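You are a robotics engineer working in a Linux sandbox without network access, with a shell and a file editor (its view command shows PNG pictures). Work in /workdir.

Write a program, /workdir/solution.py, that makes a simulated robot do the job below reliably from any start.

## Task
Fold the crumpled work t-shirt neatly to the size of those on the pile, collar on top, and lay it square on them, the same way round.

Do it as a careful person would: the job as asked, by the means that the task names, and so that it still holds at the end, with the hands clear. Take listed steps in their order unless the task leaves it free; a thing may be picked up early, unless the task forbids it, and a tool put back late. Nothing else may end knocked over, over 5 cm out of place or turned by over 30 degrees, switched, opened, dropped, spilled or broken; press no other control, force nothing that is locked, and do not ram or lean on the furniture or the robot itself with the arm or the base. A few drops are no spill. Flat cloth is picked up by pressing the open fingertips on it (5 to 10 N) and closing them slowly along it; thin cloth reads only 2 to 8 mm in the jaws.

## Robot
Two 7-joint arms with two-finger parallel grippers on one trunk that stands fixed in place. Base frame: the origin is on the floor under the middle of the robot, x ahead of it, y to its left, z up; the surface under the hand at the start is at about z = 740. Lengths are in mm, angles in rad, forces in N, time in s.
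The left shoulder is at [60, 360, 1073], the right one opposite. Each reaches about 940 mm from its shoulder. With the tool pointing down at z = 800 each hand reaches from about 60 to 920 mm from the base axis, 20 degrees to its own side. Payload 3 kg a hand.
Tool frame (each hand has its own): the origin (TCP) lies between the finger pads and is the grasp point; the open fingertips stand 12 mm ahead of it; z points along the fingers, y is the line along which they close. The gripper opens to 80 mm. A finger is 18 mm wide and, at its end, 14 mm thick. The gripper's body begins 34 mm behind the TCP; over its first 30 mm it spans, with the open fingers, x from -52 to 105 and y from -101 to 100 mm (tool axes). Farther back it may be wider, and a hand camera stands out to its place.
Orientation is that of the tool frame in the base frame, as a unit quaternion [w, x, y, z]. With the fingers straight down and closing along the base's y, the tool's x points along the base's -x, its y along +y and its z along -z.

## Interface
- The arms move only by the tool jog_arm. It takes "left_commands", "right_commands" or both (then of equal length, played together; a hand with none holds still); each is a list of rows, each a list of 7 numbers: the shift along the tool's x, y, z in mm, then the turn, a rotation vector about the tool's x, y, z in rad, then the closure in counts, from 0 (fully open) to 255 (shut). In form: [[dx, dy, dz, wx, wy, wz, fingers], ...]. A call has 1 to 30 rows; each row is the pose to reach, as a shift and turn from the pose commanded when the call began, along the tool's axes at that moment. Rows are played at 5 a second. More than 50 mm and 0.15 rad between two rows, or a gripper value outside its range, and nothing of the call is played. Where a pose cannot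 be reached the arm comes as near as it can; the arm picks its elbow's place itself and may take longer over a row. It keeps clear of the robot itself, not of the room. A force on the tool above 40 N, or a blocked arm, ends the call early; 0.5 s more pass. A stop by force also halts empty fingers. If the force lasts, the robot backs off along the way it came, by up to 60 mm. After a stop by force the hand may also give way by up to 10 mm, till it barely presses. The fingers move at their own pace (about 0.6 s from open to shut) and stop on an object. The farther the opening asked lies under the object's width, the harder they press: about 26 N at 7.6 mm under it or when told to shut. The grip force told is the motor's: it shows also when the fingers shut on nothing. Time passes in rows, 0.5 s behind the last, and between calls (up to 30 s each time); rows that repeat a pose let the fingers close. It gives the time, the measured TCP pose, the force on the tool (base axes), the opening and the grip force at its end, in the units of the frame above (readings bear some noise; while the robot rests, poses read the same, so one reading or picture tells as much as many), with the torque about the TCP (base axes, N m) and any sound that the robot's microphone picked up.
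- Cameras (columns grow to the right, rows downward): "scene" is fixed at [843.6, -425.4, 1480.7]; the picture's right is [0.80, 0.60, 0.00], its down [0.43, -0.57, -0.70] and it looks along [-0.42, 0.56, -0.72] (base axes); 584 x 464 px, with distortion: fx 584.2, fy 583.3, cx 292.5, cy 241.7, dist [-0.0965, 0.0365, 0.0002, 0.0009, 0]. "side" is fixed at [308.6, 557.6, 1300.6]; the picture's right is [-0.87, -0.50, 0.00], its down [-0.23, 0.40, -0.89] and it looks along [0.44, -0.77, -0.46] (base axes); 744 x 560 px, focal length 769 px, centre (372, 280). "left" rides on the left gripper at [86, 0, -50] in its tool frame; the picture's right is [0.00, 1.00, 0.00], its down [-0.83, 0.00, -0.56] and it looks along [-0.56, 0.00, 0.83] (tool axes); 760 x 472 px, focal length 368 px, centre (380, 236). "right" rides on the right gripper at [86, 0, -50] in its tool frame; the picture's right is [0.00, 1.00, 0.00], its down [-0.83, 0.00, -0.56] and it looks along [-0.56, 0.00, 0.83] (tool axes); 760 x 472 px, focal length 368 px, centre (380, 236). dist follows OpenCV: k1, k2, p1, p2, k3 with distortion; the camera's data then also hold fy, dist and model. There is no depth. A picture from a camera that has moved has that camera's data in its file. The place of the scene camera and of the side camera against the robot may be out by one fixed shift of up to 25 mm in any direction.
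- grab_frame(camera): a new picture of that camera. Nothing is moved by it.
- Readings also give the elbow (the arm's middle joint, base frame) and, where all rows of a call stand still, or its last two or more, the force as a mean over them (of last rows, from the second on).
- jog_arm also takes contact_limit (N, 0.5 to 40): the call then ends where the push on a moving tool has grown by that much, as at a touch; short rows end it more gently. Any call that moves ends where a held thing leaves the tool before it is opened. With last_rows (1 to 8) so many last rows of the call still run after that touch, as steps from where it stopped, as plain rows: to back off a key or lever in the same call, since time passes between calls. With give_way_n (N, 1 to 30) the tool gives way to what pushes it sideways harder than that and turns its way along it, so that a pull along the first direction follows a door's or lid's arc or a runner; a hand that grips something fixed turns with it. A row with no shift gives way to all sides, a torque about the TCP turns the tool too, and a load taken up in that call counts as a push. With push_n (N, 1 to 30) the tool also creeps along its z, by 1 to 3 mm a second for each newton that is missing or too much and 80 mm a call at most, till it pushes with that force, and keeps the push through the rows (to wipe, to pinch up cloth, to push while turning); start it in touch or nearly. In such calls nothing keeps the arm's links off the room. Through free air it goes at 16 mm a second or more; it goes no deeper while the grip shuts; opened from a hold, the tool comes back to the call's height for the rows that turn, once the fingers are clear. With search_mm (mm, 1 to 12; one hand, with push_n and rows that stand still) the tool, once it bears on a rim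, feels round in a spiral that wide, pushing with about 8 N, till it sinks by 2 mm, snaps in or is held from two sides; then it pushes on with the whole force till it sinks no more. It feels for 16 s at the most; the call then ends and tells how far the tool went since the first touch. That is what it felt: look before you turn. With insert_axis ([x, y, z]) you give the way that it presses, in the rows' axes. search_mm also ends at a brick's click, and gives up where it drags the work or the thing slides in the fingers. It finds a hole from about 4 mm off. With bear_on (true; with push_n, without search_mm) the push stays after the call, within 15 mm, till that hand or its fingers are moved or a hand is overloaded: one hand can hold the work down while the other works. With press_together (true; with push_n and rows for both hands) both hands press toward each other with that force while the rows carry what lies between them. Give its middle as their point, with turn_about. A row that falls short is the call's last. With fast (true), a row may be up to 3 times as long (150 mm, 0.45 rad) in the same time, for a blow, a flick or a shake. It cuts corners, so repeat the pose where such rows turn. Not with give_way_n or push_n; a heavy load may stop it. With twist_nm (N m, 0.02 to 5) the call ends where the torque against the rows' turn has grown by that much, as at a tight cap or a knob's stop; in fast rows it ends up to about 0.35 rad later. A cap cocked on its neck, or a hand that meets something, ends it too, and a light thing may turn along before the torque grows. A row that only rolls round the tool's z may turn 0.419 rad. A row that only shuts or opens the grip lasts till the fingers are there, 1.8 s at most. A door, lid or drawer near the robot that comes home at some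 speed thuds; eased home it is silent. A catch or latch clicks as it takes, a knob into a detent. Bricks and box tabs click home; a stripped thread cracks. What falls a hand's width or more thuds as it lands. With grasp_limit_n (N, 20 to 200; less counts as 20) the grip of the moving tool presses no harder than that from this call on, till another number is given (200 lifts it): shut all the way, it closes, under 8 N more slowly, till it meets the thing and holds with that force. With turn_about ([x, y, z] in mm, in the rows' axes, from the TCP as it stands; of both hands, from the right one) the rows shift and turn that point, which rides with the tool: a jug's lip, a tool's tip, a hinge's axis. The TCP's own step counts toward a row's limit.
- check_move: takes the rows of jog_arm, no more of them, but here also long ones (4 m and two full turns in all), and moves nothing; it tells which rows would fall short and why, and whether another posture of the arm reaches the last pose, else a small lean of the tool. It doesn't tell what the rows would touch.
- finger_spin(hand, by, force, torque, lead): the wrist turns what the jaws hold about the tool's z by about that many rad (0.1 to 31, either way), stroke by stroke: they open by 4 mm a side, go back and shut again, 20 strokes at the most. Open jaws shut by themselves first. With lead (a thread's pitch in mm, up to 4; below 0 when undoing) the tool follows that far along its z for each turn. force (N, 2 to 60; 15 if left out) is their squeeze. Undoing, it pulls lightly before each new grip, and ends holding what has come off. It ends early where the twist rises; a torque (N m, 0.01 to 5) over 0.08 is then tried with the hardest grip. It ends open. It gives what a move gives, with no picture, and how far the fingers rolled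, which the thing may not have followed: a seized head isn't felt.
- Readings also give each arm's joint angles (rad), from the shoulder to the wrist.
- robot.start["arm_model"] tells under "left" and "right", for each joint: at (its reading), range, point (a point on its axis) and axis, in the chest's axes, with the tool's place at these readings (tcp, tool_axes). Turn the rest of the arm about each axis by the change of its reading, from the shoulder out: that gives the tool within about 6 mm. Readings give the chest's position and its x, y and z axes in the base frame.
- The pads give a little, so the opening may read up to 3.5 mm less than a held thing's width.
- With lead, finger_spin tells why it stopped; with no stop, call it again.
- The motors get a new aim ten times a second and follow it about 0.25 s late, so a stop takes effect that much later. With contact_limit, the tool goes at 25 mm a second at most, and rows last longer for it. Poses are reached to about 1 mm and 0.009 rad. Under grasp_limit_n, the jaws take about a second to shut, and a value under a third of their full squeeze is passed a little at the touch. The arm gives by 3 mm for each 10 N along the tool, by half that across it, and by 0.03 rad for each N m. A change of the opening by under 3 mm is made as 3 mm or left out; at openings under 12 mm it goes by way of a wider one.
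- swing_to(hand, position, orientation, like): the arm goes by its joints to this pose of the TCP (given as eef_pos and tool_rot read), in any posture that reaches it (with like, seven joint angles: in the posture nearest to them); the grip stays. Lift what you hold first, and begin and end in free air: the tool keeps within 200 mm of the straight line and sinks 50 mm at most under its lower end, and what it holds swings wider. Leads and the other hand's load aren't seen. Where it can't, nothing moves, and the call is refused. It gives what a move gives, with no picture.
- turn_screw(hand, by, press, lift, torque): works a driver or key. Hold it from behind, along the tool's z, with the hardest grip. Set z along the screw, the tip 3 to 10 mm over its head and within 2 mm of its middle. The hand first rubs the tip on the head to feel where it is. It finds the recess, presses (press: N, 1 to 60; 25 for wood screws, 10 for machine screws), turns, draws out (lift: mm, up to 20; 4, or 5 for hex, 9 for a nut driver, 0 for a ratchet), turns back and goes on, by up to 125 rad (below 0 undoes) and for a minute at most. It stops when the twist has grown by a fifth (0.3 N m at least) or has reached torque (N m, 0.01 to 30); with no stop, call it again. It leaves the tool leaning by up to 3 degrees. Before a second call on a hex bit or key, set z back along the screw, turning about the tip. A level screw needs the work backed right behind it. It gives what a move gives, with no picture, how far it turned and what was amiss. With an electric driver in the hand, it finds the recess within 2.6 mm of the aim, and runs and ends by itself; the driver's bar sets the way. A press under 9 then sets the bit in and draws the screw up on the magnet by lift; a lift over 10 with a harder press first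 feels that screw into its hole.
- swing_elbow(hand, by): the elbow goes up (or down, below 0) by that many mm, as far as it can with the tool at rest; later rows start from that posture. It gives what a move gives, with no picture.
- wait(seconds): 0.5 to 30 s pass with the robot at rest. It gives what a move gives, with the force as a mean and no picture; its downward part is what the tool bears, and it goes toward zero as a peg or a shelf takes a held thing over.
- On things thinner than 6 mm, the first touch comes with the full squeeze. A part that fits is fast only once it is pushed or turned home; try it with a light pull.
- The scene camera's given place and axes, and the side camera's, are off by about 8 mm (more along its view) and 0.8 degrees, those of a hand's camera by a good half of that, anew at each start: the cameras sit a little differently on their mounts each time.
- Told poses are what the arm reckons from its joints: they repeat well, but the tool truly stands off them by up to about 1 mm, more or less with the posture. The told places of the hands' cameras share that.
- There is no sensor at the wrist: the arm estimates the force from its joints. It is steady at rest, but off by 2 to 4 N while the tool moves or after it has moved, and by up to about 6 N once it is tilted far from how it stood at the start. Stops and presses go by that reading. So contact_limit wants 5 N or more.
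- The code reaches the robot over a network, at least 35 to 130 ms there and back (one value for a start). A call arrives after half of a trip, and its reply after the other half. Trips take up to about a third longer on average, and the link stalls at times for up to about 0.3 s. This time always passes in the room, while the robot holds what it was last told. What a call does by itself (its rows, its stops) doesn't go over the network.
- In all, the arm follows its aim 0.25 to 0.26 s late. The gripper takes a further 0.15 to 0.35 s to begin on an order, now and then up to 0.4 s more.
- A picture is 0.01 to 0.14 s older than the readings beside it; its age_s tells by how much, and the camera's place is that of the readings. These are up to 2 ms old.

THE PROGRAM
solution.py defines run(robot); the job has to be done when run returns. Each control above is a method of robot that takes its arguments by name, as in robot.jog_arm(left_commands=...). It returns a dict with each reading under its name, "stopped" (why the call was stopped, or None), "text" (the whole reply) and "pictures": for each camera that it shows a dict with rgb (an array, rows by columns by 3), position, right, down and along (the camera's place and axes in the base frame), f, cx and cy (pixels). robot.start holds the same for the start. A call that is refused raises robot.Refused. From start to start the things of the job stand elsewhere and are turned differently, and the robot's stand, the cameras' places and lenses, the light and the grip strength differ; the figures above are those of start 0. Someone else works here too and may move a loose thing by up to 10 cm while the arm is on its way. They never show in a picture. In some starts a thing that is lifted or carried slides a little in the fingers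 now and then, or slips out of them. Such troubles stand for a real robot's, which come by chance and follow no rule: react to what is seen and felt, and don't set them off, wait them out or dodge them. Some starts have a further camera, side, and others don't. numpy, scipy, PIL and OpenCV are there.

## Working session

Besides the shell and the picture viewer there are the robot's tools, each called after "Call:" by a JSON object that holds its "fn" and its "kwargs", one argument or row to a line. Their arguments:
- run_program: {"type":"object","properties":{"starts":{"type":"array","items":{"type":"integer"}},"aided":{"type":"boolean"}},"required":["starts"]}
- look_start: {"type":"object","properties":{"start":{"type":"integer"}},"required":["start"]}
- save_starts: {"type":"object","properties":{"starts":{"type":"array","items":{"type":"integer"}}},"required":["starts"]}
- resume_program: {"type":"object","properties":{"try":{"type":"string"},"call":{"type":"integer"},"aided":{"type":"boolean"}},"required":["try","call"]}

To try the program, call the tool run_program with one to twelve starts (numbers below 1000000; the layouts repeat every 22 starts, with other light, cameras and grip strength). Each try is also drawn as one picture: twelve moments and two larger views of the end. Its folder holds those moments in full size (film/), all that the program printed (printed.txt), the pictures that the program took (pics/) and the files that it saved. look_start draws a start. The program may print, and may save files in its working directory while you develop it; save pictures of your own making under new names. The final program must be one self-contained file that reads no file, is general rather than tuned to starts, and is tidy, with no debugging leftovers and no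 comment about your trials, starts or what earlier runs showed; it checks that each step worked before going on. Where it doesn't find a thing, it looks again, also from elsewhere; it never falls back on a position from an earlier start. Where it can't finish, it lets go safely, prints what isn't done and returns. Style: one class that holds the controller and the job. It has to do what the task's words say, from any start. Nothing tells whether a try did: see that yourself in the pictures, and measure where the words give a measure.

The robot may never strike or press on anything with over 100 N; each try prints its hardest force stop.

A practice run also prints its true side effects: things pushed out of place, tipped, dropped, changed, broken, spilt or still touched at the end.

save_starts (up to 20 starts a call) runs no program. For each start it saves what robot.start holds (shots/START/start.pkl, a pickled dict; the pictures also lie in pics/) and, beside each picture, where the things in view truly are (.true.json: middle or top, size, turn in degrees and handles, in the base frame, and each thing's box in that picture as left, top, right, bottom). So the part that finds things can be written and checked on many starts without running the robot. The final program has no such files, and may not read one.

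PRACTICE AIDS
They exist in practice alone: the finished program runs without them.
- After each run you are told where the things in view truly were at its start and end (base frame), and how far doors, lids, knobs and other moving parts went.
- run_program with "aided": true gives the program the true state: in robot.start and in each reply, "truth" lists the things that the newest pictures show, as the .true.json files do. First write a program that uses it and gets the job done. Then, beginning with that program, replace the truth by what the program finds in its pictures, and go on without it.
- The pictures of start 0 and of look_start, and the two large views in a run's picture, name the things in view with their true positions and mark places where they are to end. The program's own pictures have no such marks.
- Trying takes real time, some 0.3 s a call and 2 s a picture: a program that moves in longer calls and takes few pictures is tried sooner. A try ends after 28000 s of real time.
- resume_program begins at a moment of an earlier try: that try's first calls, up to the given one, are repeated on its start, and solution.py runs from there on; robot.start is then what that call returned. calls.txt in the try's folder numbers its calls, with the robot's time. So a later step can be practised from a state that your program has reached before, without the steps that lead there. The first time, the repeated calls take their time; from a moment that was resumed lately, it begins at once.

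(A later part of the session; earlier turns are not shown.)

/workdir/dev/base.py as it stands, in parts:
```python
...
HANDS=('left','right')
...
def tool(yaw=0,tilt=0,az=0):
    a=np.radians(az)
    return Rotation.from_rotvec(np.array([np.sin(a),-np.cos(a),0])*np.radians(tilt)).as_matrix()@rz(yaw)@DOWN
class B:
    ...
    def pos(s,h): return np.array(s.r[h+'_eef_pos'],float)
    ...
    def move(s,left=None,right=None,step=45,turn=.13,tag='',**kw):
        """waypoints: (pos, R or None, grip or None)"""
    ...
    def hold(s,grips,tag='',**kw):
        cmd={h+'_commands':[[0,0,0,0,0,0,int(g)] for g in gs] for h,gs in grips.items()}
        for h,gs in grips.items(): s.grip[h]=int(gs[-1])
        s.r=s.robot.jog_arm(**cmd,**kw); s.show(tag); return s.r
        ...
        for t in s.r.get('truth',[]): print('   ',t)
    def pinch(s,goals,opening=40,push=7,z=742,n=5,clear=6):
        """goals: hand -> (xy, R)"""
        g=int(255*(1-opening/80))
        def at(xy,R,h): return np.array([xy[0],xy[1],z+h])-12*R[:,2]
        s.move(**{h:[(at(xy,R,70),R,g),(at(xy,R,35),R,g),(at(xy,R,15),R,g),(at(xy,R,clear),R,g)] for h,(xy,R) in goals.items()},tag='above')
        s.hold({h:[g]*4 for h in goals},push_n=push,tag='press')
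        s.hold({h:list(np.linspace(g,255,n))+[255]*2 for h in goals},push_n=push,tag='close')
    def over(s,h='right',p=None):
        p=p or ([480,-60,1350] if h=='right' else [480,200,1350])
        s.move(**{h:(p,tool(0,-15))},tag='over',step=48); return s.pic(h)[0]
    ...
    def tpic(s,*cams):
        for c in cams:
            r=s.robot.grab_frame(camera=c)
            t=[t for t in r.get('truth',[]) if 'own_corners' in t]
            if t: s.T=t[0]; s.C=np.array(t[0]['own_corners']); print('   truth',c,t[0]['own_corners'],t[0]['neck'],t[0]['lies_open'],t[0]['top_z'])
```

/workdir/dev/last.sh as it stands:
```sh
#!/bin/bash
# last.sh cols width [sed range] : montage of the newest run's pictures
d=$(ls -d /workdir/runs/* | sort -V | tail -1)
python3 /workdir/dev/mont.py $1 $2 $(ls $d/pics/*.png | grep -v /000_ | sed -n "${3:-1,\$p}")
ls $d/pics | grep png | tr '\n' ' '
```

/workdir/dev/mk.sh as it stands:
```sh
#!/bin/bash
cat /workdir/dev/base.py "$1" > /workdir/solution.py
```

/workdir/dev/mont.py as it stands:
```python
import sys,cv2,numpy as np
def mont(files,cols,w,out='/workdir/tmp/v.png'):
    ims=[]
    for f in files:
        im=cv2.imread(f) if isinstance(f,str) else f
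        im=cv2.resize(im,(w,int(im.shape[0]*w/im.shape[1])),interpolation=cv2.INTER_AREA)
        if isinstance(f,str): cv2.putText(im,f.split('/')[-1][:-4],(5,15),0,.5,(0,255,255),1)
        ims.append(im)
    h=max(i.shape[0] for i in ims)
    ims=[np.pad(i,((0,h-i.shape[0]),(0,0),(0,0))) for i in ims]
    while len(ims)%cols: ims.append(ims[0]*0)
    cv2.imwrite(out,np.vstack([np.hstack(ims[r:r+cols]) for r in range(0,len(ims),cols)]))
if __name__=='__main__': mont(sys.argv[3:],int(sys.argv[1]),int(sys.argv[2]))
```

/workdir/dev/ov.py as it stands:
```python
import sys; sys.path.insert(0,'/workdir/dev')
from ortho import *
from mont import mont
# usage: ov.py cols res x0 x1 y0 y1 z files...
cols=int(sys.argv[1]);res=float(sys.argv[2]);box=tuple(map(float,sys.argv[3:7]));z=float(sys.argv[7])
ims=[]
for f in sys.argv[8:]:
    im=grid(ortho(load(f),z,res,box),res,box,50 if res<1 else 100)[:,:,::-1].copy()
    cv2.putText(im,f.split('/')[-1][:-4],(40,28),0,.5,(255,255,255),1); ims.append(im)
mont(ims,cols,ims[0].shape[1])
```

Call:
{"fn": "resume_program", "kwargs": {
  "try": "012_start1",
  "call": 48,
  "aided": true
}}

```text
start 1: the program ran to its end; ended at 152 s after 23 calls; force stops 0; side effects: none; picture: runs/016_start1/film.png
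truly, at the start (base frame, mm): blue work t-shirt middle [597.0, -1.0, 752.0], its own corners (two of the hem, then the upper outer ends) [[538.0, -256.0, 741.0], [691.0, -136.0, 742.0], [669.0, 151.0, 744.0], [567.0, -210.0, 741.0]], the middle of its top edge [706.0, 130.0, 742.0], 33% lying open
truly, at the end (base frame, mm): blue work t-shirt middle [668.0, 123.0, 744.0], its own corners (two of the hem, then the upper outer ends) [[785.0, -213.0, 744.0], [479.0, -211.0, 746.0], [410.0, 329.0, 679.0], [758.0, 269.0, 755.0]], the middle of its top edge [720.0, 415.0, 742.0], 78% lying open; spacer sleeve middle [661.0, 634.0, 765.0], turned -90.0 degrees; folded work t-shirt middle [735.0, -543.0, 769.0], turned -79.0 degrees; folded work t-shirt middle [740.0, -543.0, 749.0], turned -82.0 degrees; spacer sleeve middle [721.0, 634.0, 765.0], turned -90.0 degrees
 450.4, 999.5] F[-0.3, 0.7, -1.2] w47.8 r:[519.7, -149.1, 754.9] F[-1.3, 0.0, 7.5] w3.5
[118.8 real 32] lift stop=None l:[420.5, 450.4, 999.3] F[-0.4, 0.6, -2.0] w47.8 r:[519.2, -150.1, 827.7] F[0.3, 1.8, -0.7] w3.5
   truth right [[853.0, -235.0, 743.0], [479.0, -211.0, 748.0], [410.0, 329.0, 679.0], [759.0, 269.0, 755.0]] [720.0, 415.0, 742.0] 0.83 835.0
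   truth side [[853.0, -235.0, 742.0], [479.0, -211.0, 748.0], [410.0, 329.0, 679.0], [759.0, 269.0, 755.0]] [720.0, 415.0, 742.0] 0.83 835.0
[121.6 real 42] down stop=None l:[420.3, 450.3, 999.5] F[-0.4, -0.3, -1.1] w47.8 r:[519.9, -150.0, 830.4] F[0.2, 0.4, -0.6] w79.6
[123.3 real 44] above stop=None l:[420.2, 450.5, 999.5] F[0.1, 0.5, -0.8] w47.8 r:[640.2, -150.0, 760.0] F[0.6, 0.4, 1.1] w76.6
[124.7 real 48] press stop=None l:[419.8, 450.4, 999.7] F[0.0, 0.5, -0.7] w47.8 r:[640.9, -149.5, 754.7] F[-10.3, -3.2, 19.4] w76.4
[133.0 real 79] close stop=None l:[420.0, 450.5, 999.6] F[0.0, 0.3, -0.9] w47.8 r:[643.5, -148.5, 754.7] F[-1.0, 1.4, 19.8] w7.2
[134.5 real 85] lift stop=None l:[420.4, 450.4, 999.4] F[0.5, -0.2, -1.1] w47.8 r:[637.6, -150.4, 818.8] F[-0.4, 1.1, 0.0] w3.5
   truth right [[804.0, -230.0, 743.0], [479.0, -211.0, 746.0], [410.0, 329.0, 679.0], [758.0, 269.0, 755.0]] [720.0, 414.0, 742.0] 0.79 819.0
   truth side [[804.0, -230.0, 743.0], [479.0, -211.0, 746.0], [410.0, 329.0, 679.0], [758.0, 269.0, 755.0]] [720.0, 414.0, 742.0] 0.79 819.0
[137.0 real 96] down stop=None l:[420.5, 450.4, 999.4] F[0.0, 1.5, -1.4] w47.8 r:[639.4, -150.3, 829.5] F[0.4, 0.3, -0.9] w79.6
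[138.8 real 98] above stop=None l:[420.3, 450.5, 999.4] F[-0.3, 0.5, -0.8] w47.8 r:[761.2, -150.3, 760.7] F[-0.5, 0.6, 1.3] w36.1
[140.1 real 102] press stop=None l:[419.8, 450.5, 999.7] F[0.0, 0.7, -0.8] w47.8 r:[761.4, -149.8, 755.0] F[-7.2, -3.0, 18.3] w36.3
[147.9 real 138] close stop=None l:[419.9, 450.5, 999.7] F[-0.1, 0.6, -0.8] w47.8 r:[762.9, -148.8, 754.8] F[-4.3, -2.3, 19.9] w4.9
[149.3 real 146] lift stop=None l:[420.4, 450.3, 999.4] F[0.5, -0.7, -0.7] w47.8 r:[758.4, -151.1, 818.7] F[0.0, -0.1, -0.8] w2.2
   truth right [[779.0, -207.0, 745.0], [479.0, -211.0, 746.0], [410.0, 329.0, 679.0], [758.0, 269.0, 755.0]] [720.0, 415.0, 742.0] 0.78 818.0
   truth side [[779.0, -208.0, 745.0], [479.0, -211.0, 746.0], [410.0, 329.0, 679.0], [758.0, 269.0, 755.0]] [720.0, 415.0, 742.0] 0.78 818.0
[152.1 real 156] down stop=None l:[420.6, 450.4, 999.4] F[0.4, 0.2, -2.2] w47.8 r:[759.1, -150.0, 829.6] F[0.7, -0.4, -0.2] w80.0
```

```bash
cd /workdir; head -12 runs/016_start1/printed.txt | cut -c1-250; dev/last.sh 2 740
```

```text
[106.4 real 2] pre stop=None l:[560.3, 300.4, 900.1] F[-0.9, 0.7, -1.1] w47.8 r:[621.2, -331.5, 901.1] F[-0.3, -0.1, 0.8] w36.0
[108.2 real 3] pre stop=None l:[420.2, 450.3, 999.5] F[-0.2, -0.7, -1.2] w47.8 r:[621.3, -331.5, 900.8] F[0.3, 1.0, 0.8] w36.0
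[112.7 real 7] above stop=None l:[420.4, 450.4, 999.5] F[-0.4, 0.7, -1.3] w47.8 r:[519.8, -149.2, 760.9] F[0.2, 0.0, 0.7] w76.3
[114.0 real 11] press stop=None l:[420.2, 450.4, 999.5] F[-0.4, 0.7, -1.2] w47.8 r:[519.1, -149.6, 755.0] F[-2.6, -0.1, 8.0] w76.4
[117.8 real 28] close stop=None l:[420.2, 450.4, 999.5] F[-0.3, 0.7, -1.2] w47.8 r:[519.7, -149.1, 754.9] F[-1.3, 0.0, 7.5] w3.5
[118.8 real 32] lift stop=None l:[420.5, 450.4, 999.3] F[-0.4, 0.6, -2.0] w47.8 r:[519.2, -150.1, 827.7] F[0.3, 1.8, -0.7] w3.5
   truth right [[853.0, -235.0, 743.0], [479.0, -211.0, 748.0], [410.0, 329.0, 679.0], [759.0, 269.0, 755.0]] [720.0, 415.0, 742.0] 0.83 835.0
   truth side [[853.0, -235.0, 742.0], [479.0, -211.0, 748.0], [410.0, 329.0, 679.0], [759.0, 269.0, 755.0]] [720.0, 415.0, 742.0] 0.83 835.0
[121.6 real 42] down stop=None l:[420.3, 450.3, 999.5] F[-0.4, -0.3, -1.1] w47.8 r:[519.9, -150.0, 830.4] F[0.2, 0.4, -0.6] w79.6
[123.3 real 44] above stop=None l:[420.2, 450.5, 999.5] F[0.1, 0.5, -0.8] w47.8 r:[640.2, -150.0, 760.0] F[0.6, 0.4, 1.1] w76.6
[124.7 real 48] press stop=None l:[419.8, 450.4, 999.7] F[0.0, 0.5, -0.7] w47.8 r:[640.9, -149.5, 754.7] F[-10.3, -3.2, 19.4] w76.4
[133.0 real 79] close stop=None l:[420.0, 450.5, 999.6] F[0.0, 0.3, -0.9] w47.8 r:[643.5, -148.5, 754.7] F[-1.0, 1.4, 19.8] w7.2
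072_side.png 081_right.png 082_side.png 090_right.png 091_side.png 099_right.png 100_side.png 
```

View /workdir/tmp/v.png

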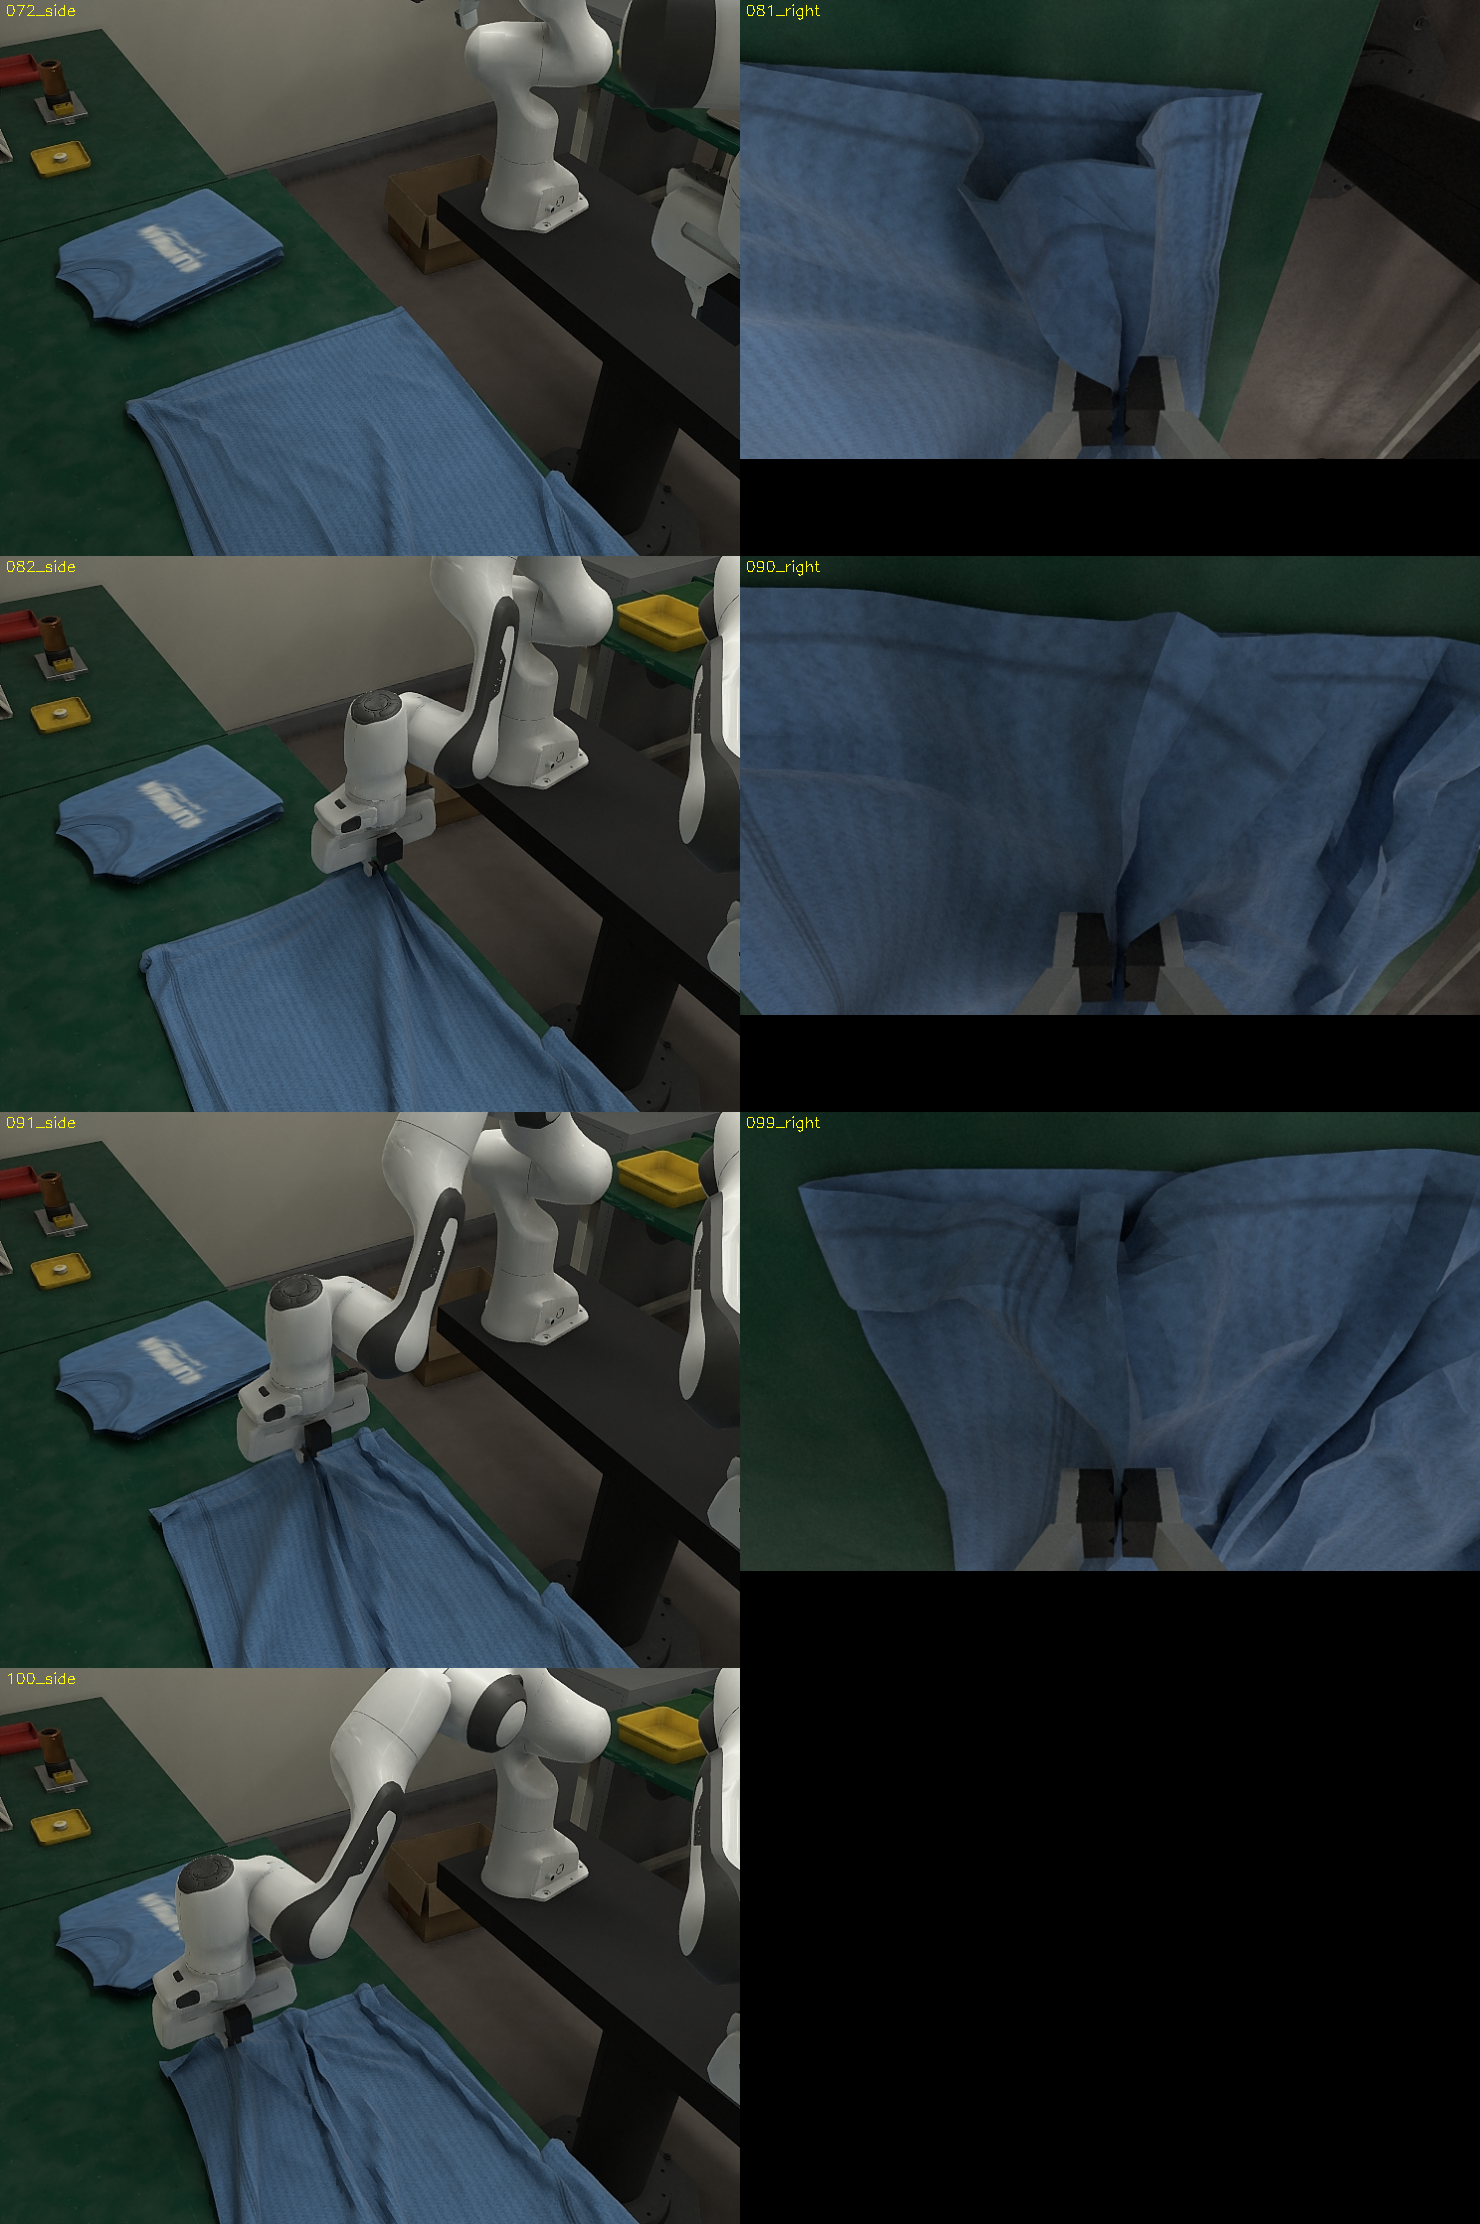

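```bash
cd /workdir; tail -2 runs/011_start1/calls.txt; cat > dev/e13.py <<'E'
def run(robot):
    b=B(robot)
    b.move(left=([560,210,950],tool(-45),170),right=([800,-270,950],tool(0,5),170),tag='pre')
    b.pinch({'left':((553,218),tool(-20)),'right':((872,-272),tool(0,10))},opening=24,n=2)
    b.move(left=[([570,230,850],),([560,330,1150],tool(-90,20,-90)),([450,330,1300],tool(-90,30,-90))],right=[([850,-260,850],),([600,-220,1150],tool(60,20,90)),([450,-220,1300],tool(90,30,90))],tag='lift')
    for y in (345,360,372,384,396,408):
        b.move(left=([450,y,1300],),right=([450,-220,1300],),step=6,tag='stretch')
        b.hold({'left':[255]*3,'right':[255]*3},tag='still')
        T=(b.r['right_ft_force'][1]-b.r['left_ft_force'][1])/2
        print('   T',y+220,T)
        if T>5: break
    b.tpic('scene','side')
E
dev/mk.sh dev/e13.py
```

```text
36 68.4 s grab_frame
37 68.5 s grab_frame
```

Call:
{"fn": "resume_program", "kwargs": {
  "try": "011_start1",
  "call": 37,
  "aided": true
}}

```text
start 1: the program ran to its end; ended at 97 s after 19 calls; force stops 0; side effects: none; picture: runs/017_start1/film.png
truly, at the start (base frame, mm): blue work t-shirt middle [597.0, -1.0, 752.0], its own corners (two of the hem, then the upper outer ends) [[538.0, -256.0, 741.0], [691.0, -136.0, 742.0], [669.0, 151.0, 744.0], [567.0, -210.0, 741.0]], the middle of its top edge [706.0, 130.0, 742.0], 33% lying open
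truly, at the end (base frame, mm): blue work t-shirt middle [727.0, 114.0, 745.0], its own corners (two of the hem, then the upper outer ends) [[864.0, -294.0, 745.0], [512.0, -42.0, 742.0], [737.0, 467.0, 744.0], [472.0, 69.0, 751.0]], the middle of its top edge [685.0, 365.0, 745.0], 57% lying open
.2, -0.3] w26.5 r:[799.1, -270.4, 949.0] F[-0.3, 0.5, 0.8] w26.8
[73.5 real 6] above stop=None l:[553.4, 218.3, 760.3] F[0.1, -0.2, -0.4] w23.5 r:[871.5, -272.7, 761.1] F[1.1, 1.5, 0.8] w23.8
[74.9 real 12] press stop=None l:[552.9, 218.7, 754.6] F[-2.8, 0.5, 7.6] w23.5 r:[872.2, -272.7, 758.7] F[0.4, 0.5, 4.9] w23.8
[77.5 real 25] close stop=None l:[553.6, 218.7, 754.7] F[-1.0, 1.1, 7.2] w0.0 r:[873.3, -272.3, 758.2] F[-0.3, 1.6, 7.3] w0.0
[82.4 real 31] lift stop=None l:[450.4, 328.6, 1296.6] F[0.3, 0.4, -1.1] w0.0 r:[450.4, -218.7, 1297.0] F[-0.2, -0.2, 0.1] w0.0
[84.3 real 32] stretch stop=None l:[449.3, 345.4, 1300.2] F[1.1, 0.7, -1.2] w0.0 r:[450.4, -220.1, 1300.1] F[0.0, -0.1, 0.6] w0.0
[85.4 real 32] still stop=None l:[449.2, 345.3, 1300.3] F[1.1, 0.7, -1.2] w0.0 r:[450.4, -220.1, 1300.2] F[-0.4, -0.1, 0.5] w0.0
   T 565 -0.39999999999999997
[86.6 real 33] stretch stop=None l:[450.1, 358.6, 1299.8] F[1.1, -1.3, -2.7] w0.0 r:[449.6, -219.6, 1299.9] F[1.2, 0.2, 1.0] w0.0
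[87.8 real 33] still stop=None l:[450.0, 358.6, 1299.7] F[1.0, -1.2, -2.7] w0.0 r:[449.5, -219.5, 1299.9] F[0.9, 0.0, 0.8] w0.0
   T 580 0.6
[88.9 real 34] stretch stop=None l:[450.2, 373.1, 1300.6] F[-0.1, 0.3, -1.2] w0.0 r:[450.1, -220.1, 1299.9] F[0.1, 0.0, 0.8] w0.0
[90.1 real 35] still stop=None l:[450.3, 373.0, 1300.6] F[-0.5, 0.1, -1.2] w0.0 r:[450.3, -220.2, 1299.8] F[0.1, 0.1, 0.7] w0.0
   T 592 0.0
[91.0 real 35] stretch stop=None l:[449.6, 384.0, 1300.2] F[0.6, 0.0, -2.0] w0.0 r:[450.3, -220.2, 1299.8] F[0.3, 0.0, 0.3] w0.0
[92.2 real 36] still stop=None l:[449.5, 383.7, 1299.9] F[0.4, 0.1, -1.8] w0.0 r:[450.3, -220.2, 1299.8] F[0.3, -0.4, 0.3] w0.0
   T 604 -0.25
[93.4 real 36] stretch stop=None l:[450.0, 396.2, 1299.9] F[0.7, 0.2, -1.1] w0.0 r:[449.1, -219.6, 1300.3] F[-0.5, 0.2, 0.7] w0.0
[94.5 real 37] still stop=None l:[450.1, 396.0, 1300.0] F[0.9, 0.1, -1.2] w0.0 r:[449.3, -219.6, 1300.2] F[-0.2, 0.1, 0.6] w0.0
   T 616 0.0
[95.8 real 38] stretch stop=None l:[450.2, 408.3, 1300.4] F[0.5, 0.1, -1.9] w0.0 r:[450.3, -220.2, 1299.9] F[-0.5, 0.0, 0.7] w0.0
[97.0 real 38] still stop=None l:[450.2, 408.2, 1300.4] F[0.5, 0.1, -1.9] w0.0 r:[450.3, -220.2, 1299.9] F[-0.7, 0.2, 0.8] w0.0
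   T 628 0.05
   truth scene [[864.0, -294.0, 745.0], [512.0, -42.0, 742.0], [737.0, 467.0, 744.0], [472.0, 69.0, 751.0]] [685.0, 365.0, 745.0] 0.57 764.0
   truth side [[864.0, -294.0, 745.0], [512.0, -42.0, 742.0], [737.0, 467.0, 744.0], [472.0, 69.0, 751.0]] [685.0, 365.0, 745.0] 0.57 764.0
```

```bash
cd /workdir; python3 - <<'E'
s=open('dev/base.py').read()
s=s.replace("""+[255]*2 for h in goals},push_n=push,tag='close')
""","""+[255]*2 for h in goals},push_n=push,tag='close')
        if check and min(s.r[h+'_grip_width'] for h in goals)<.7: raise SystemExit('missed')
""").replace("n=5,clear=6):","n=3,clear=6,check=True):")
open('dev/base.py','w').write(s)
E
sed -i 's/opening=24,n=2/opening=40,n=3/; s/(553,218)/(558,216)/; s/(872,-272)/(868,-268)/' dev/e13.py; dev/mk.sh dev/e13.py
```

```text
(no output)
```

Call:
{"fn": "resume_program", "kwargs": {
  "try": "011_start1",
  "call": 37,
  "aided": true
}}

```text
start 1: the program ran to its end; ended at 102 s after 19 calls; force stops 0; side effects: work tee is still touched; picture: runs/018_start1/film.png
truly, at the start (base frame, mm): blue work t-shirt middle [597.0, -1.0, 752.0], its own corners (two of the hem, then the upper outer ends) [[538.0, -256.0, 741.0], [691.0, -136.0, 742.0], [669.0, 151.0, 744.0], [567.0, -210.0, 741.0]], the middle of its top edge [706.0, 130.0, 742.0], 33% lying open
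truly, at the end (base frame, mm): blue work t-shirt middle [451.0, 139.0, 1071.0], its own corners (two of the hem, then the upper outer ends) [[463.0, -236.0, 1257.0], [462.0, -177.0, 851.0], [507.0, 300.0, 753.0], [418.0, 296.0, 1172.0]], the middle of its top edge [464.0, 438.0, 1096.0], 13% lying open
70.7, 949.1] F[0.1, 0.9, 0.5] w26.8
[73.6 real 5] above stop=None l:[558.6, 217.1, 759.9] F[-0.1, 0.0, -0.6] w40.6 r:[868.0, -266.9, 761.7] F[0.7, 1.4, 0.9] w39.8
[74.9 real 12] press stop=None l:[558.4, 217.1, 754.6] F[-2.2, -0.3, 7.5] w40.6 r:[869.2, -267.7, 758.4] F[-0.4, 0.7, 5.4] w39.8
[82.1 real 46] close stop=None l:[559.4, 216.7, 754.8] F[1.8, 1.5, 6.9] w2.0 r:[869.9, -266.7, 758.5] F[-1.0, 1.8, 7.1] w2.5
[87.0 real 68] lift stop=None l:[454.3, 329.5, 1296.9] F[0.9, -0.4, -1.9] w2.0 r:[451.6, -221.1, 1296.4] F[0.3, 0.5, 0.1] w2.3
[88.9 real 73] stretch stop=None l:[449.3, 345.4, 1300.1] F[0.7, -0.3, -2.0] w2.0 r:[450.3, -219.7, 1300.6] F[-1.0, 0.0, -0.6] w2.3
[90.1 real 76] still stop=None l:[449.4, 345.4, 1300.1] F[0.7, -0.2, -2.0] w2.0 r:[450.3, -219.7, 1300.6] F[-1.1, 0.2, -0.7] w2.3
   T 565 0.2
[91.2 real 80] stretch stop=None l:[449.1, 359.7, 1299.9] F[0.7, -1.2, -2.6] w2.0 r:[449.3, -220.1, 1300.1] F[-1.2, 0.9, -0.8] w2.3
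[92.4 real 83] still stop=None l:[449.3, 359.5, 1299.8] F[0.5, -1.1, -2.5] w2.0 r:[449.5, -220.2, 1300.1] F[-1.6, 0.7, -1.3] w2.3
   T 580 0.9
[93.6 real 86] stretch stop=None l:[449.9, 372.2, 1299.6] F[0.8, -1.6, -3.2] w2.0 r:[449.7, -219.8, 1299.7] F[-0.7, 0.9, -0.5] w2.3
[94.7 real 89] still stop=None l:[449.8, 372.2, 1299.6] F[0.7, -1.6, -3.1] w2.0 r:[449.6, -219.8, 1299.8] F[-0.6, 0.9, -0.7] w2.3
   T 592 1.25
[95.7 real 92] stretch stop=None l:[450.1, 383.9, 1301.0] F[-0.4, -3.5, -2.4] w2.0 r:[450.4, -219.8, 1299.4] F[-1.0, 2.2, -0.8] w2.3
[96.8 real 95] still stop=None l:[450.3, 383.5, 1300.6] F[-0.1, -3.0, -2.8] w2.0 r:[450.5, -219.8, 1299.4] F[-0.8, 2.3, -0.8] w2.3
   T 604 2.65
[98.0 real 98] stretch stop=None l:[450.1, 395.7, 1299.0] F[0.9, -4.9, -2.9] w2.0 r:[449.8, -219.6, 1299.9] F[-0.1, 3.5, -1.4] w2.3
[99.2 real 101] still stop=None l:[450.0, 395.9, 1299.5] F[0.6, -4.8, -2.5] w2.0 r:[449.8, -219.5, 1299.9] F[-0.3, 3.9, -1.4] w2.3
   T 616 4.35
[100.3 real 105] stretch stop=None l:[450.1, 407.1, 1300.5] F[-0.3, -5.5, -3.0] w2.0 r:[449.8, -219.5, 1300.0] F[-0.8, 5.9, -1.1] w2.3
[101.5 real 108] still stop=None l:[450.1, 407.1, 1300.5] F[-0.3, -5.5, -3.0] w2.0 r:[449.9, -219.5, 1300.0] F[-0.7, 6.0, -1.1] w2.3
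   T 628 5.75
   truth scene [[463.0, -236.0, 1257.0], [462.0, -177.0, 851.0], [507.0, 300.0, 753.0], [418.0, 296.0, 1172.0]] [464.0, 438.0, 1096.0] 0.13 1294.0
   truth side [[463.0, -236.0, 1257.0], [462.0, -177.0, 851.0], [507.0, 300.0, 753.0], [418.0, 296.0, 1172.0]] [464.0, 438.0, 1096.0] 0.13 1294.0
```

```bash
cd /workdir; dev/last.sh 2 560 '2,3p'; tail -3 runs/018_start1/calls.txt
```

```text
054_side.png 077_scene.png 078_side.png 54 101.5 s jog_arm
55 101.5 s grab_frame
56 101.6 s grab_frame
```

View /workdir/tmp/v.png

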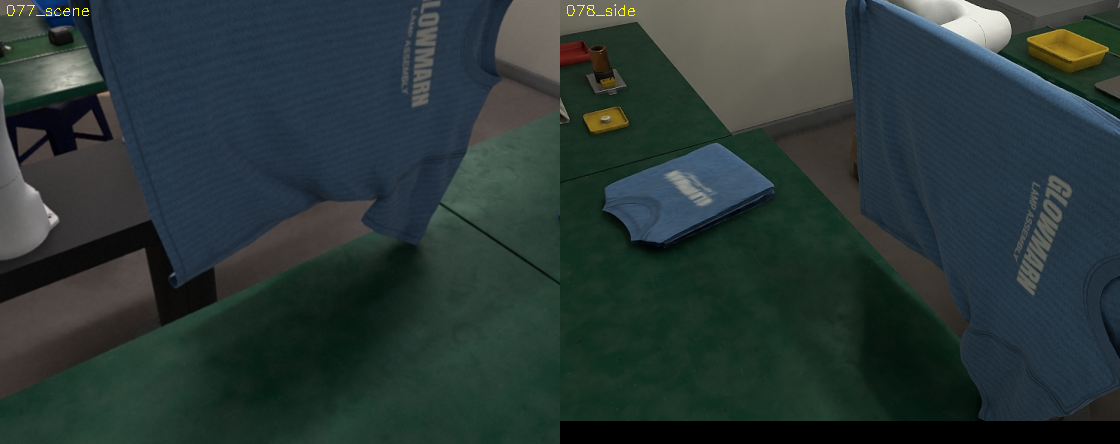

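```bash
cd /workdir; cat > dev/e14.py <<'E'
def run(robot):
    b=B(robot)
    yl,yr=325,-280
    def both(xl,zl,xr,zr,t=None):
        return ([xl,yl,zl],None if t is None else tool(-90,t,0)),([xr,yr,zr],None if t is None else tool(90,t,0))
    P=[both(390,1280,390,1300,0),both(390,1110,390,1135),both(800,810,825,810,20),both(895,775,920,775,20)]
    b.move(left=[p[0] for p in P],right=[p[1] for p in P],step=40,tag='lay')
    b.tpic('side')
    P=[both(880,805,900,815),both(845,815,850,830,10),both(810,795,790,800,0),both(795,772,770,772)]
    b.move(left=[p[0] for p in P],right=[p[1] for p in P],step=20,tag='fold')
    b.move(left=[(None,None,150),(None,None,150),(None,None,150),([795,yl,850],),([500,450,1200],tool(-45,0),0)],right=[(None,None,150),(None,None,150),(None,None,150),([770,yr,850],),([500,0,1330],tool(0,-15),0)],tag='off')
    b.tpic('right')
E
dev/mk.sh dev/e14.py
```

```text
(no output)
```

Call:
{"fn": "resume_program", "kwargs": {
  "try": "018_start1",
  "call": 54,
  "aided": true
}}

```text
start 1: the program ran to its end; ended at 116 s after 5 calls; force stops 0; side effects: none; picture: runs/019_start1/film.png
truly, at the start (base frame, mm): blue work t-shirt middle [597.0, -1.0, 752.0], its own corners (two of the hem, then the upper outer ends) [[538.0, -256.0, 741.0], [691.0, -136.0, 742.0], [669.0, 151.0, 744.0], [567.0, -210.0, 741.0]], the middle of its top edge [706.0, 130.0, 742.0], 33% lying open
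truly, at the end (base frame, mm): blue work t-shirt middle [675.0, 63.0, 744.0], its own corners (two of the hem, then the upper outer ends) [[770.0, -296.0, 751.0], [482.0, -276.0, 742.0], [414.0, 231.0, 678.0], [781.0, 221.0, 745.0]], the middle of its top edge [716.0, 367.0, 742.0], 72% lying open
[107.5 real 32] lay stop=None l:[895.0, 325.5, 775.8] F[-0.2, -5.3, -1.3] w2.0 r:[911.9, -281.0, 781.1] F[-0.7, 4.3, 1.1] w2.3
   truth side [[908.0, -290.0, 742.0], [482.0, -276.0, 742.0], [420.0, 231.0, 678.0], [792.0, 215.0, 755.0]] [719.0, 364.0, 744.0] 0.85 781.0
[110.4 real 48] fold stop=None l:[795.8, 325.6, 771.6] F[0.1, -4.0, 0.1] w1.8 r:[770.7, -279.2, 773.1] F[0.0, 4.3, -0.3] w2.3
[115.5 real 60] off stop=None l:[521.7, 441.7, 1175.3] F[0.4, 0.8, -1.5] w76.8 r:[526.8, -28.3, 1285.1] F[-0.5, 1.4, -0.1] w76.4
   truth right [[770.0, -296.0, 751.0], [482.0, -276.0, 742.0], [414.0, 231.0, 678.0], [781.0, 221.0, 745.0]] [716.0, 367.0, 742.0] 0.72 775.0
```

```bash
cd /workdir; cat > dev/top.sh <<'E'
#!/bin/bash
# top.sh [n] : ortho of the last n hand pictures of the newest run
d=$(ls -d /workdir/runs/* | sort -V | tail -1)
n=${1:-1}
python3 /workdir/dev/ov.py ${2:-$n} ${3:-1.2} 350 1000 ${4:--450} ${5:-550} 745 $(ls $d/pics/*_right.png $d/pics/*_left.png 2>/dev/null| grep -v /000_ | sort | tail -$n)
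tail -1 $d/calls.txt
E
chmod +x dev/top.sh; dev/top.sh
```

```text
59 115.5 s grab_frame
```

View /workdir/tmp/v.png

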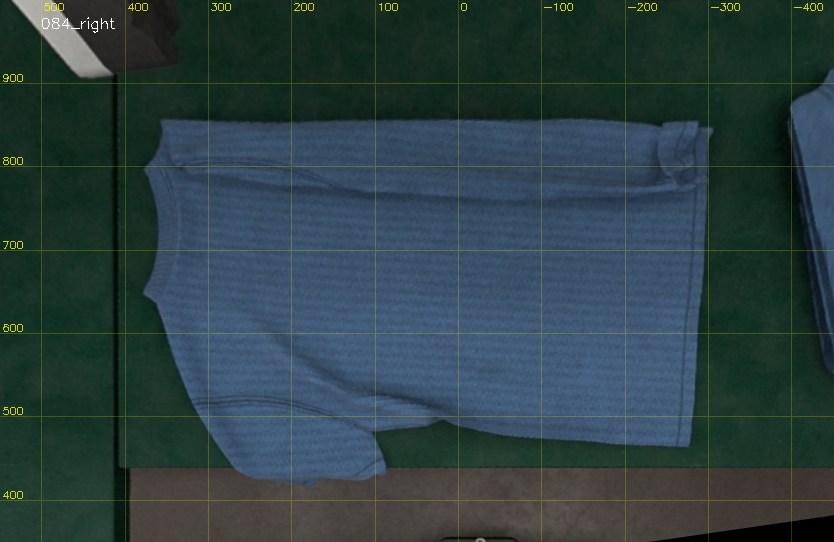

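```bash
cd /workdir; cat >> dev/base.py <<'E'
    def arc(s,start,end,height,R,n=6,z0=757,z1=768):
        out=[]
        for k in range(1,n+1):
            t=(1-np.cos(np.pi*k/n))/2
            p=np.array(start,float)*(1-t)+np.array(end,float)*t
            out.append(([p[0],p[1],z0+(z1-z0)*t+height*np.sin(np.pi*k/n)],R(t) if callable(R) else R))
        return out
    def let_go(s,hands=HANDS,g=140,up=80):
        s.move(**{h:[(None,None,g)]*3+[(s.pos(h)+[0,0,up],)] for h in hands},tag='let go')
    def look(s,y=0):
        s.move(left=([430,480,1150],tool(-45,0),0),right=([500,y,1330],tool(0,-15),0),tag='look')
        s.tpic('right')
E
cat > dev/e15.py <<'E'
def run(robot):
    b=B(robot)
    b.move(left=([470,250,950],tool(-90),127),right=([494,-260,950],tool(90),127),tag='pre')
    b.pinch({'left':((470,250),tool(-90)),'right':((494,-260),tool(90))},opening=40,n=2)
    b.move(left=b.arc((470,256),(684,256),85,None),right=b.arc((494,-266),(658,-266),65,None),step=25,tag='fold')
    b.let_go()
    b.look()
E
dev/mk.sh dev/e15.py
```

```text
(no output)
```

Call:
{"fn": "resume_program", "kwargs": {
  "try": "019_start1",
  "call": 59,
  "aided": true
}}

```text
start 1: the program ran to its end; ended at 137 s after 8 calls; force stops 0; side effects: none; picture: runs/020_start1/film.png
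truly, at the start (base frame, mm): blue work t-shirt middle [597.0, -1.0, 752.0], its own corners (two of the hem, then the upper outer ends) [[538.0, -256.0, 741.0], [691.0, -136.0, 742.0], [669.0, 151.0, 744.0], [567.0, -210.0, 741.0]], the middle of its top edge [706.0, 130.0, 742.0], 33% lying open
truly, at the end (base frame, mm): blue work t-shirt middle [706.0, 64.0, 748.0], its own corners (two of the hem, then the upper outer ends) [[759.0, -293.0, 751.0], [601.0, -280.0, 750.0], [576.0, 262.0, 754.0], [779.0, 220.0, 745.0]], the middle of its top edge [710.0, 366.0, 742.0], 54% lying open
[118.7 real 2] pre stop=None l:[470.2, 249.3, 951.1] F[-0.1, 0.1, -1.6] w39.8 r:[494.0, -260.1, 949.6] F[0.2, 1.7, 0.9] w40.4
[120.5 real 4] above stop=None l:[470.3, 249.0, 759.5] F[-0.1, -0.5, -0.8] w39.8 r:[494.3, -260.2, 760.0] F[-1.2, 0.2, 2.0] w40.4
[121.8 real 10] press stop=None l:[470.7, 249.6, 754.7] F[-2.7, -0.2, 7.8] w39.9 r:[494.3, -260.3, 757.0] F[-0.1, 0.7, 1.7] w40.4
[128.0 real 38] close stop=None l:[471.1, 249.9, 754.7] F[-0.9, -0.2, 7.1] w2.9 r:[494.4, -260.2, 754.8] F[-0.5, 0.0, 6.5] w3.0
[131.7 real 55] fold stop=None l:[683.5, 256.2, 765.3] F[0.3, 0.9, -1.3] w2.7 r:[657.6, -266.3, 765.7] F[0.0, 0.2, 1.2] w2.9
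[133.8 real 63] let go stop=None l:[683.7, 255.5, 845.6] F[-0.3, 0.5, -0.3] w35.8 r:[657.9, -266.4, 845.7] F[0.5, 0.4, 0.2] w35.8
[137.0 real 65] look stop=None l:[430.5, 480.1, 1150.7] F[0.0, 0.6, -1.1] w79.7 r:[513.8, -21.0, 1292.6] F[-0.1, 0.3, -0.5] w79.8
   truth right [[759.0, -293.0, 751.0], [601.0, -280.0, 750.0], [576.0, 262.0, 754.0], [779.0, 220.0, 745.0]] [710.0, 366.0, 742.0] 0.54 774.0
```

```bash
cd /workdir; dev/top.sh
```

```text
67 137.1 s grab_frame
```

View /workdir/tmp/v.png

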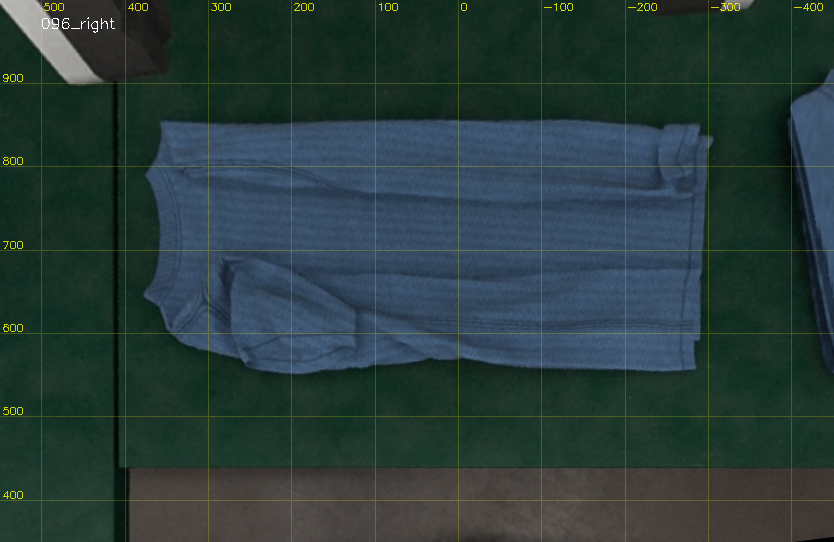

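```bash
cd /workdir; cat > dev/e16.py <<'E'
def run(robot):
    b=B(robot)
    b.move(left=([505,290,950],tool(-90),127),right=([490,-260,950],tool(90),127),tag='pre')
    b.pinch({'left':((505,290),tool(-90)),'right':((490,-260),tool(90))},opening=40,n=2)
    b.move(left=([495,302,780],),right=([480,-272,780],),step=10,tag='taut')
    b.move(left=b.arc((495,302),(630,302),50,None,z0=780),right=b.arc((480,-272),(665,-272),65,None,z0=780),step=25,tag='fold')
    b.let_go()
    b.look(-40)
E
dev/mk.sh dev/e16.py
```

```text
(no output)
```

Call:
{"fn": "resume_program", "kwargs": {
  "try": "019_start1",
  "call": 59,
  "aided": true
}}

```text
start 1: the program ran to its end; ended at 137 s after 9 calls; force stops 0; side effects: none; picture: runs/021_start1/film.png
truly, at the start (base frame, mm): blue work t-shirt middle [597.0, -1.0, 752.0], its own corners (two of the hem, then the upper outer ends) [[538.0, -256.0, 741.0], [691.0, -136.0, 742.0], [669.0, 151.0, 744.0], [567.0, -210.0, 741.0]], the middle of its top edge [706.0, 130.0, 742.0], 33% lying open
truly, at the end (base frame, mm): blue work t-shirt middle [692.0, 62.0, 748.0], its own corners (two of the hem, then the upper outer ends) [[744.0, -296.0, 751.0], [613.0, -282.0, 750.0], [493.0, 253.0, 747.0], [762.0, 216.0, 745.0]], the middle of its top edge [698.0, 367.0, 742.0], 56% lying open
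[118.5 real 2] pre stop=None l:[504.9, 288.7, 950.0] F[0.5, -0.4, -1.6] w39.8 r:[489.9, -259.5, 949.3] F[0.4, 1.0, 1.2] w40.4
[120.3 real 5] above stop=None l:[506.2, 290.2, 760.2] F[0.1, 0.5, -1.3] w39.9 r:[490.0, -261.0, 760.6] F[-0.3, -0.4, 1.0] w40.4
[121.6 real 11] press stop=None l:[506.6, 290.5, 754.5] F[-2.8, -0.6, 8.2] w39.9 r:[490.0, -261.0, 756.4] F[0.4, 0.5, 1.9] w40.4
[127.8 real 39] close stop=None l:[506.8, 290.5, 754.5] F[-2.2, 0.2, 7.6] w3.0 r:[490.3, -260.6, 755.0] F[1.5, 1.2, 6.4] w2.9
[129.2 real 45] taut stop=None l:[494.6, 302.3, 777.9] F[0.7, -0.5, -1.5] w2.1 r:[478.9, -272.2, 777.1] F[0.8, 0.5, -0.7] w2.9
[132.1 real 60] fold stop=None l:[629.4, 301.6, 768.4] F[-0.3, 0.3, -0.5] w2.1 r:[665.4, -271.7, 767.4] F[-0.7, 0.3, 0.3] w2.9
[134.1 real 69] let go stop=None l:[629.5, 302.5, 847.5] F[0.0, -0.1, -1.4] w36.1 r:[666.1, -272.5, 847.1] F[-1.2, 0.7, 0.0] w35.8
[137.2 real 71] look stop=None l:[430.3, 478.4, 1149.9] F[0.2, 0.1, -1.6] w80.0 r:[501.2, -39.8, 1329.1] F[-0.6, 0.6, -0.2] w79.8
   truth right [[744.0, -296.0, 751.0], [613.0, -282.0, 750.0], [493.0, 253.0, 747.0], [762.0, 216.0, 745.0]] [698.0, 367.0, 742.0] 0.56 773.0
```

```bash
cd /workdir; dev/top.sh
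```

```text
68 137.3 s grab_frame
```

View /workdir/tmp/v.png

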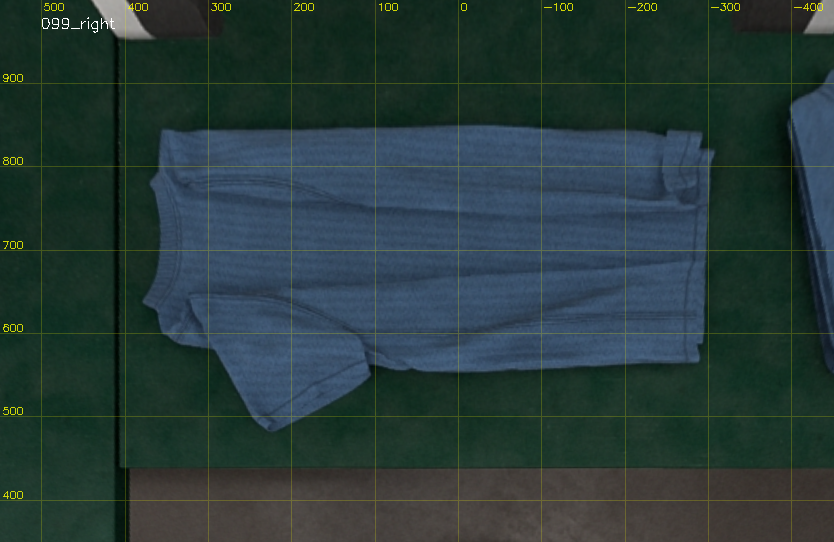

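```bash
cd /workdir; cat > dev/e17.py <<'E'
def run(robot):
    b=B(robot)
    b.move(left=([520,222,950],tool(-90),127),right=([600,-300,1100],tool(0),127),tag='pre')
    b.pinch({'left':((520,222),tool(-90))},opening=40,n=2)
    b.move(left=b.arc((520,222),(755,225),90,None),step=25,tag='tuck')
    b.let_go(['left'])
    b.look(-40)
E
dev/mk.sh dev/e17.py
```

```text
(no output)
```

Call:
{"fn": "resume_program", "kwargs": {
  "try": "021_start1",
  "call": 68,
  "aided": true
}}

```text
start 1: the program ran to its end; ended at 159 s after 8 calls; force stops 0; side effects: none; picture: runs/022_start1/film.png
truly, at the start (base frame, mm): blue work t-shirt middle [597.0, -1.0, 752.0], its own corners (two of the hem, then the upper outer ends) [[538.0, -256.0, 741.0], [691.0, -136.0, 742.0], [669.0, 151.0, 744.0], [567.0, -210.0, 741.0]], the middle of its top edge [706.0, 130.0, 742.0], 33% lying open
truly, at the end (base frame, mm): blue work t-shirt middle [710.0, 63.0, 749.0], its own corners (two of the hem, then the upper outer ends) [[744.0, -296.0, 751.0], [614.0, -278.0, 749.0], [722.0, 231.0, 755.0], [767.0, 217.0, 745.0]], the middle of its top edge [698.0, 367.0, 742.0], 51% lying open
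[140.2 real 1] pre stop=None l:[518.0, 221.6, 951.0] F[-0.7, 1.3, -0.8] w40.0 r:[599.0, -299.6, 1101.5] F[-0.7, 1.5, 0.1] w40.6
[142.0 real 5] above stop=None l:[520.9, 222.5, 760.2] F[0.4, 1.4, -0.7] w40.0 r:[599.3, -298.9, 1100.8] F[0.9, -0.5, 1.1] w40.6
[143.4 real 11] press stop=None l:[520.7, 222.5, 754.7] F[-0.9, -0.1, 7.3] w40.0 r:[599.1, -299.0, 1100.9] F[0.9, -0.3, 1.1] w40.6
[149.5 real 38] close stop=None l:[521.2, 222.5, 754.6] F[1.7, 0.1, 6.9] w2.7 r:[599.1, -299.0, 1100.9] F[0.9, -0.3, 1.2] w40.6
[153.5 real 54] tuck stop=None l:[754.2, 223.6, 763.8] F[-1.2, 0.4, 0.5] w2.7 r:[599.0, -299.1, 1100.9] F[1.2, 0.2, 0.0] w40.6
[155.4 real 63] let go stop=None l:[754.4, 223.8, 843.7] F[-0.1, 0.6, -1.4] w35.8 r:[599.2, -298.9, 1100.8] F[0.2, 0.8, 0.0] w40.6
[159.2 real 68] look stop=None l:[431.6, 479.3, 1150.7] F[0.1, 0.5, -1.0] w79.7 r:[497.8, -42.2, 1330.1] F[-0.7, 0.7, 0.6] w79.8
   truth right [[744.0, -296.0, 751.0], [614.0, -278.0, 749.0], [722.0, 231.0, 755.0], [767.0, 217.0, 745.0]] [698.0, 367.0, 742.0] 0.51 787.0
```

```bash
cd /workdir; dev/top.sh
```

```text
76 159.2 s grab_frame
```

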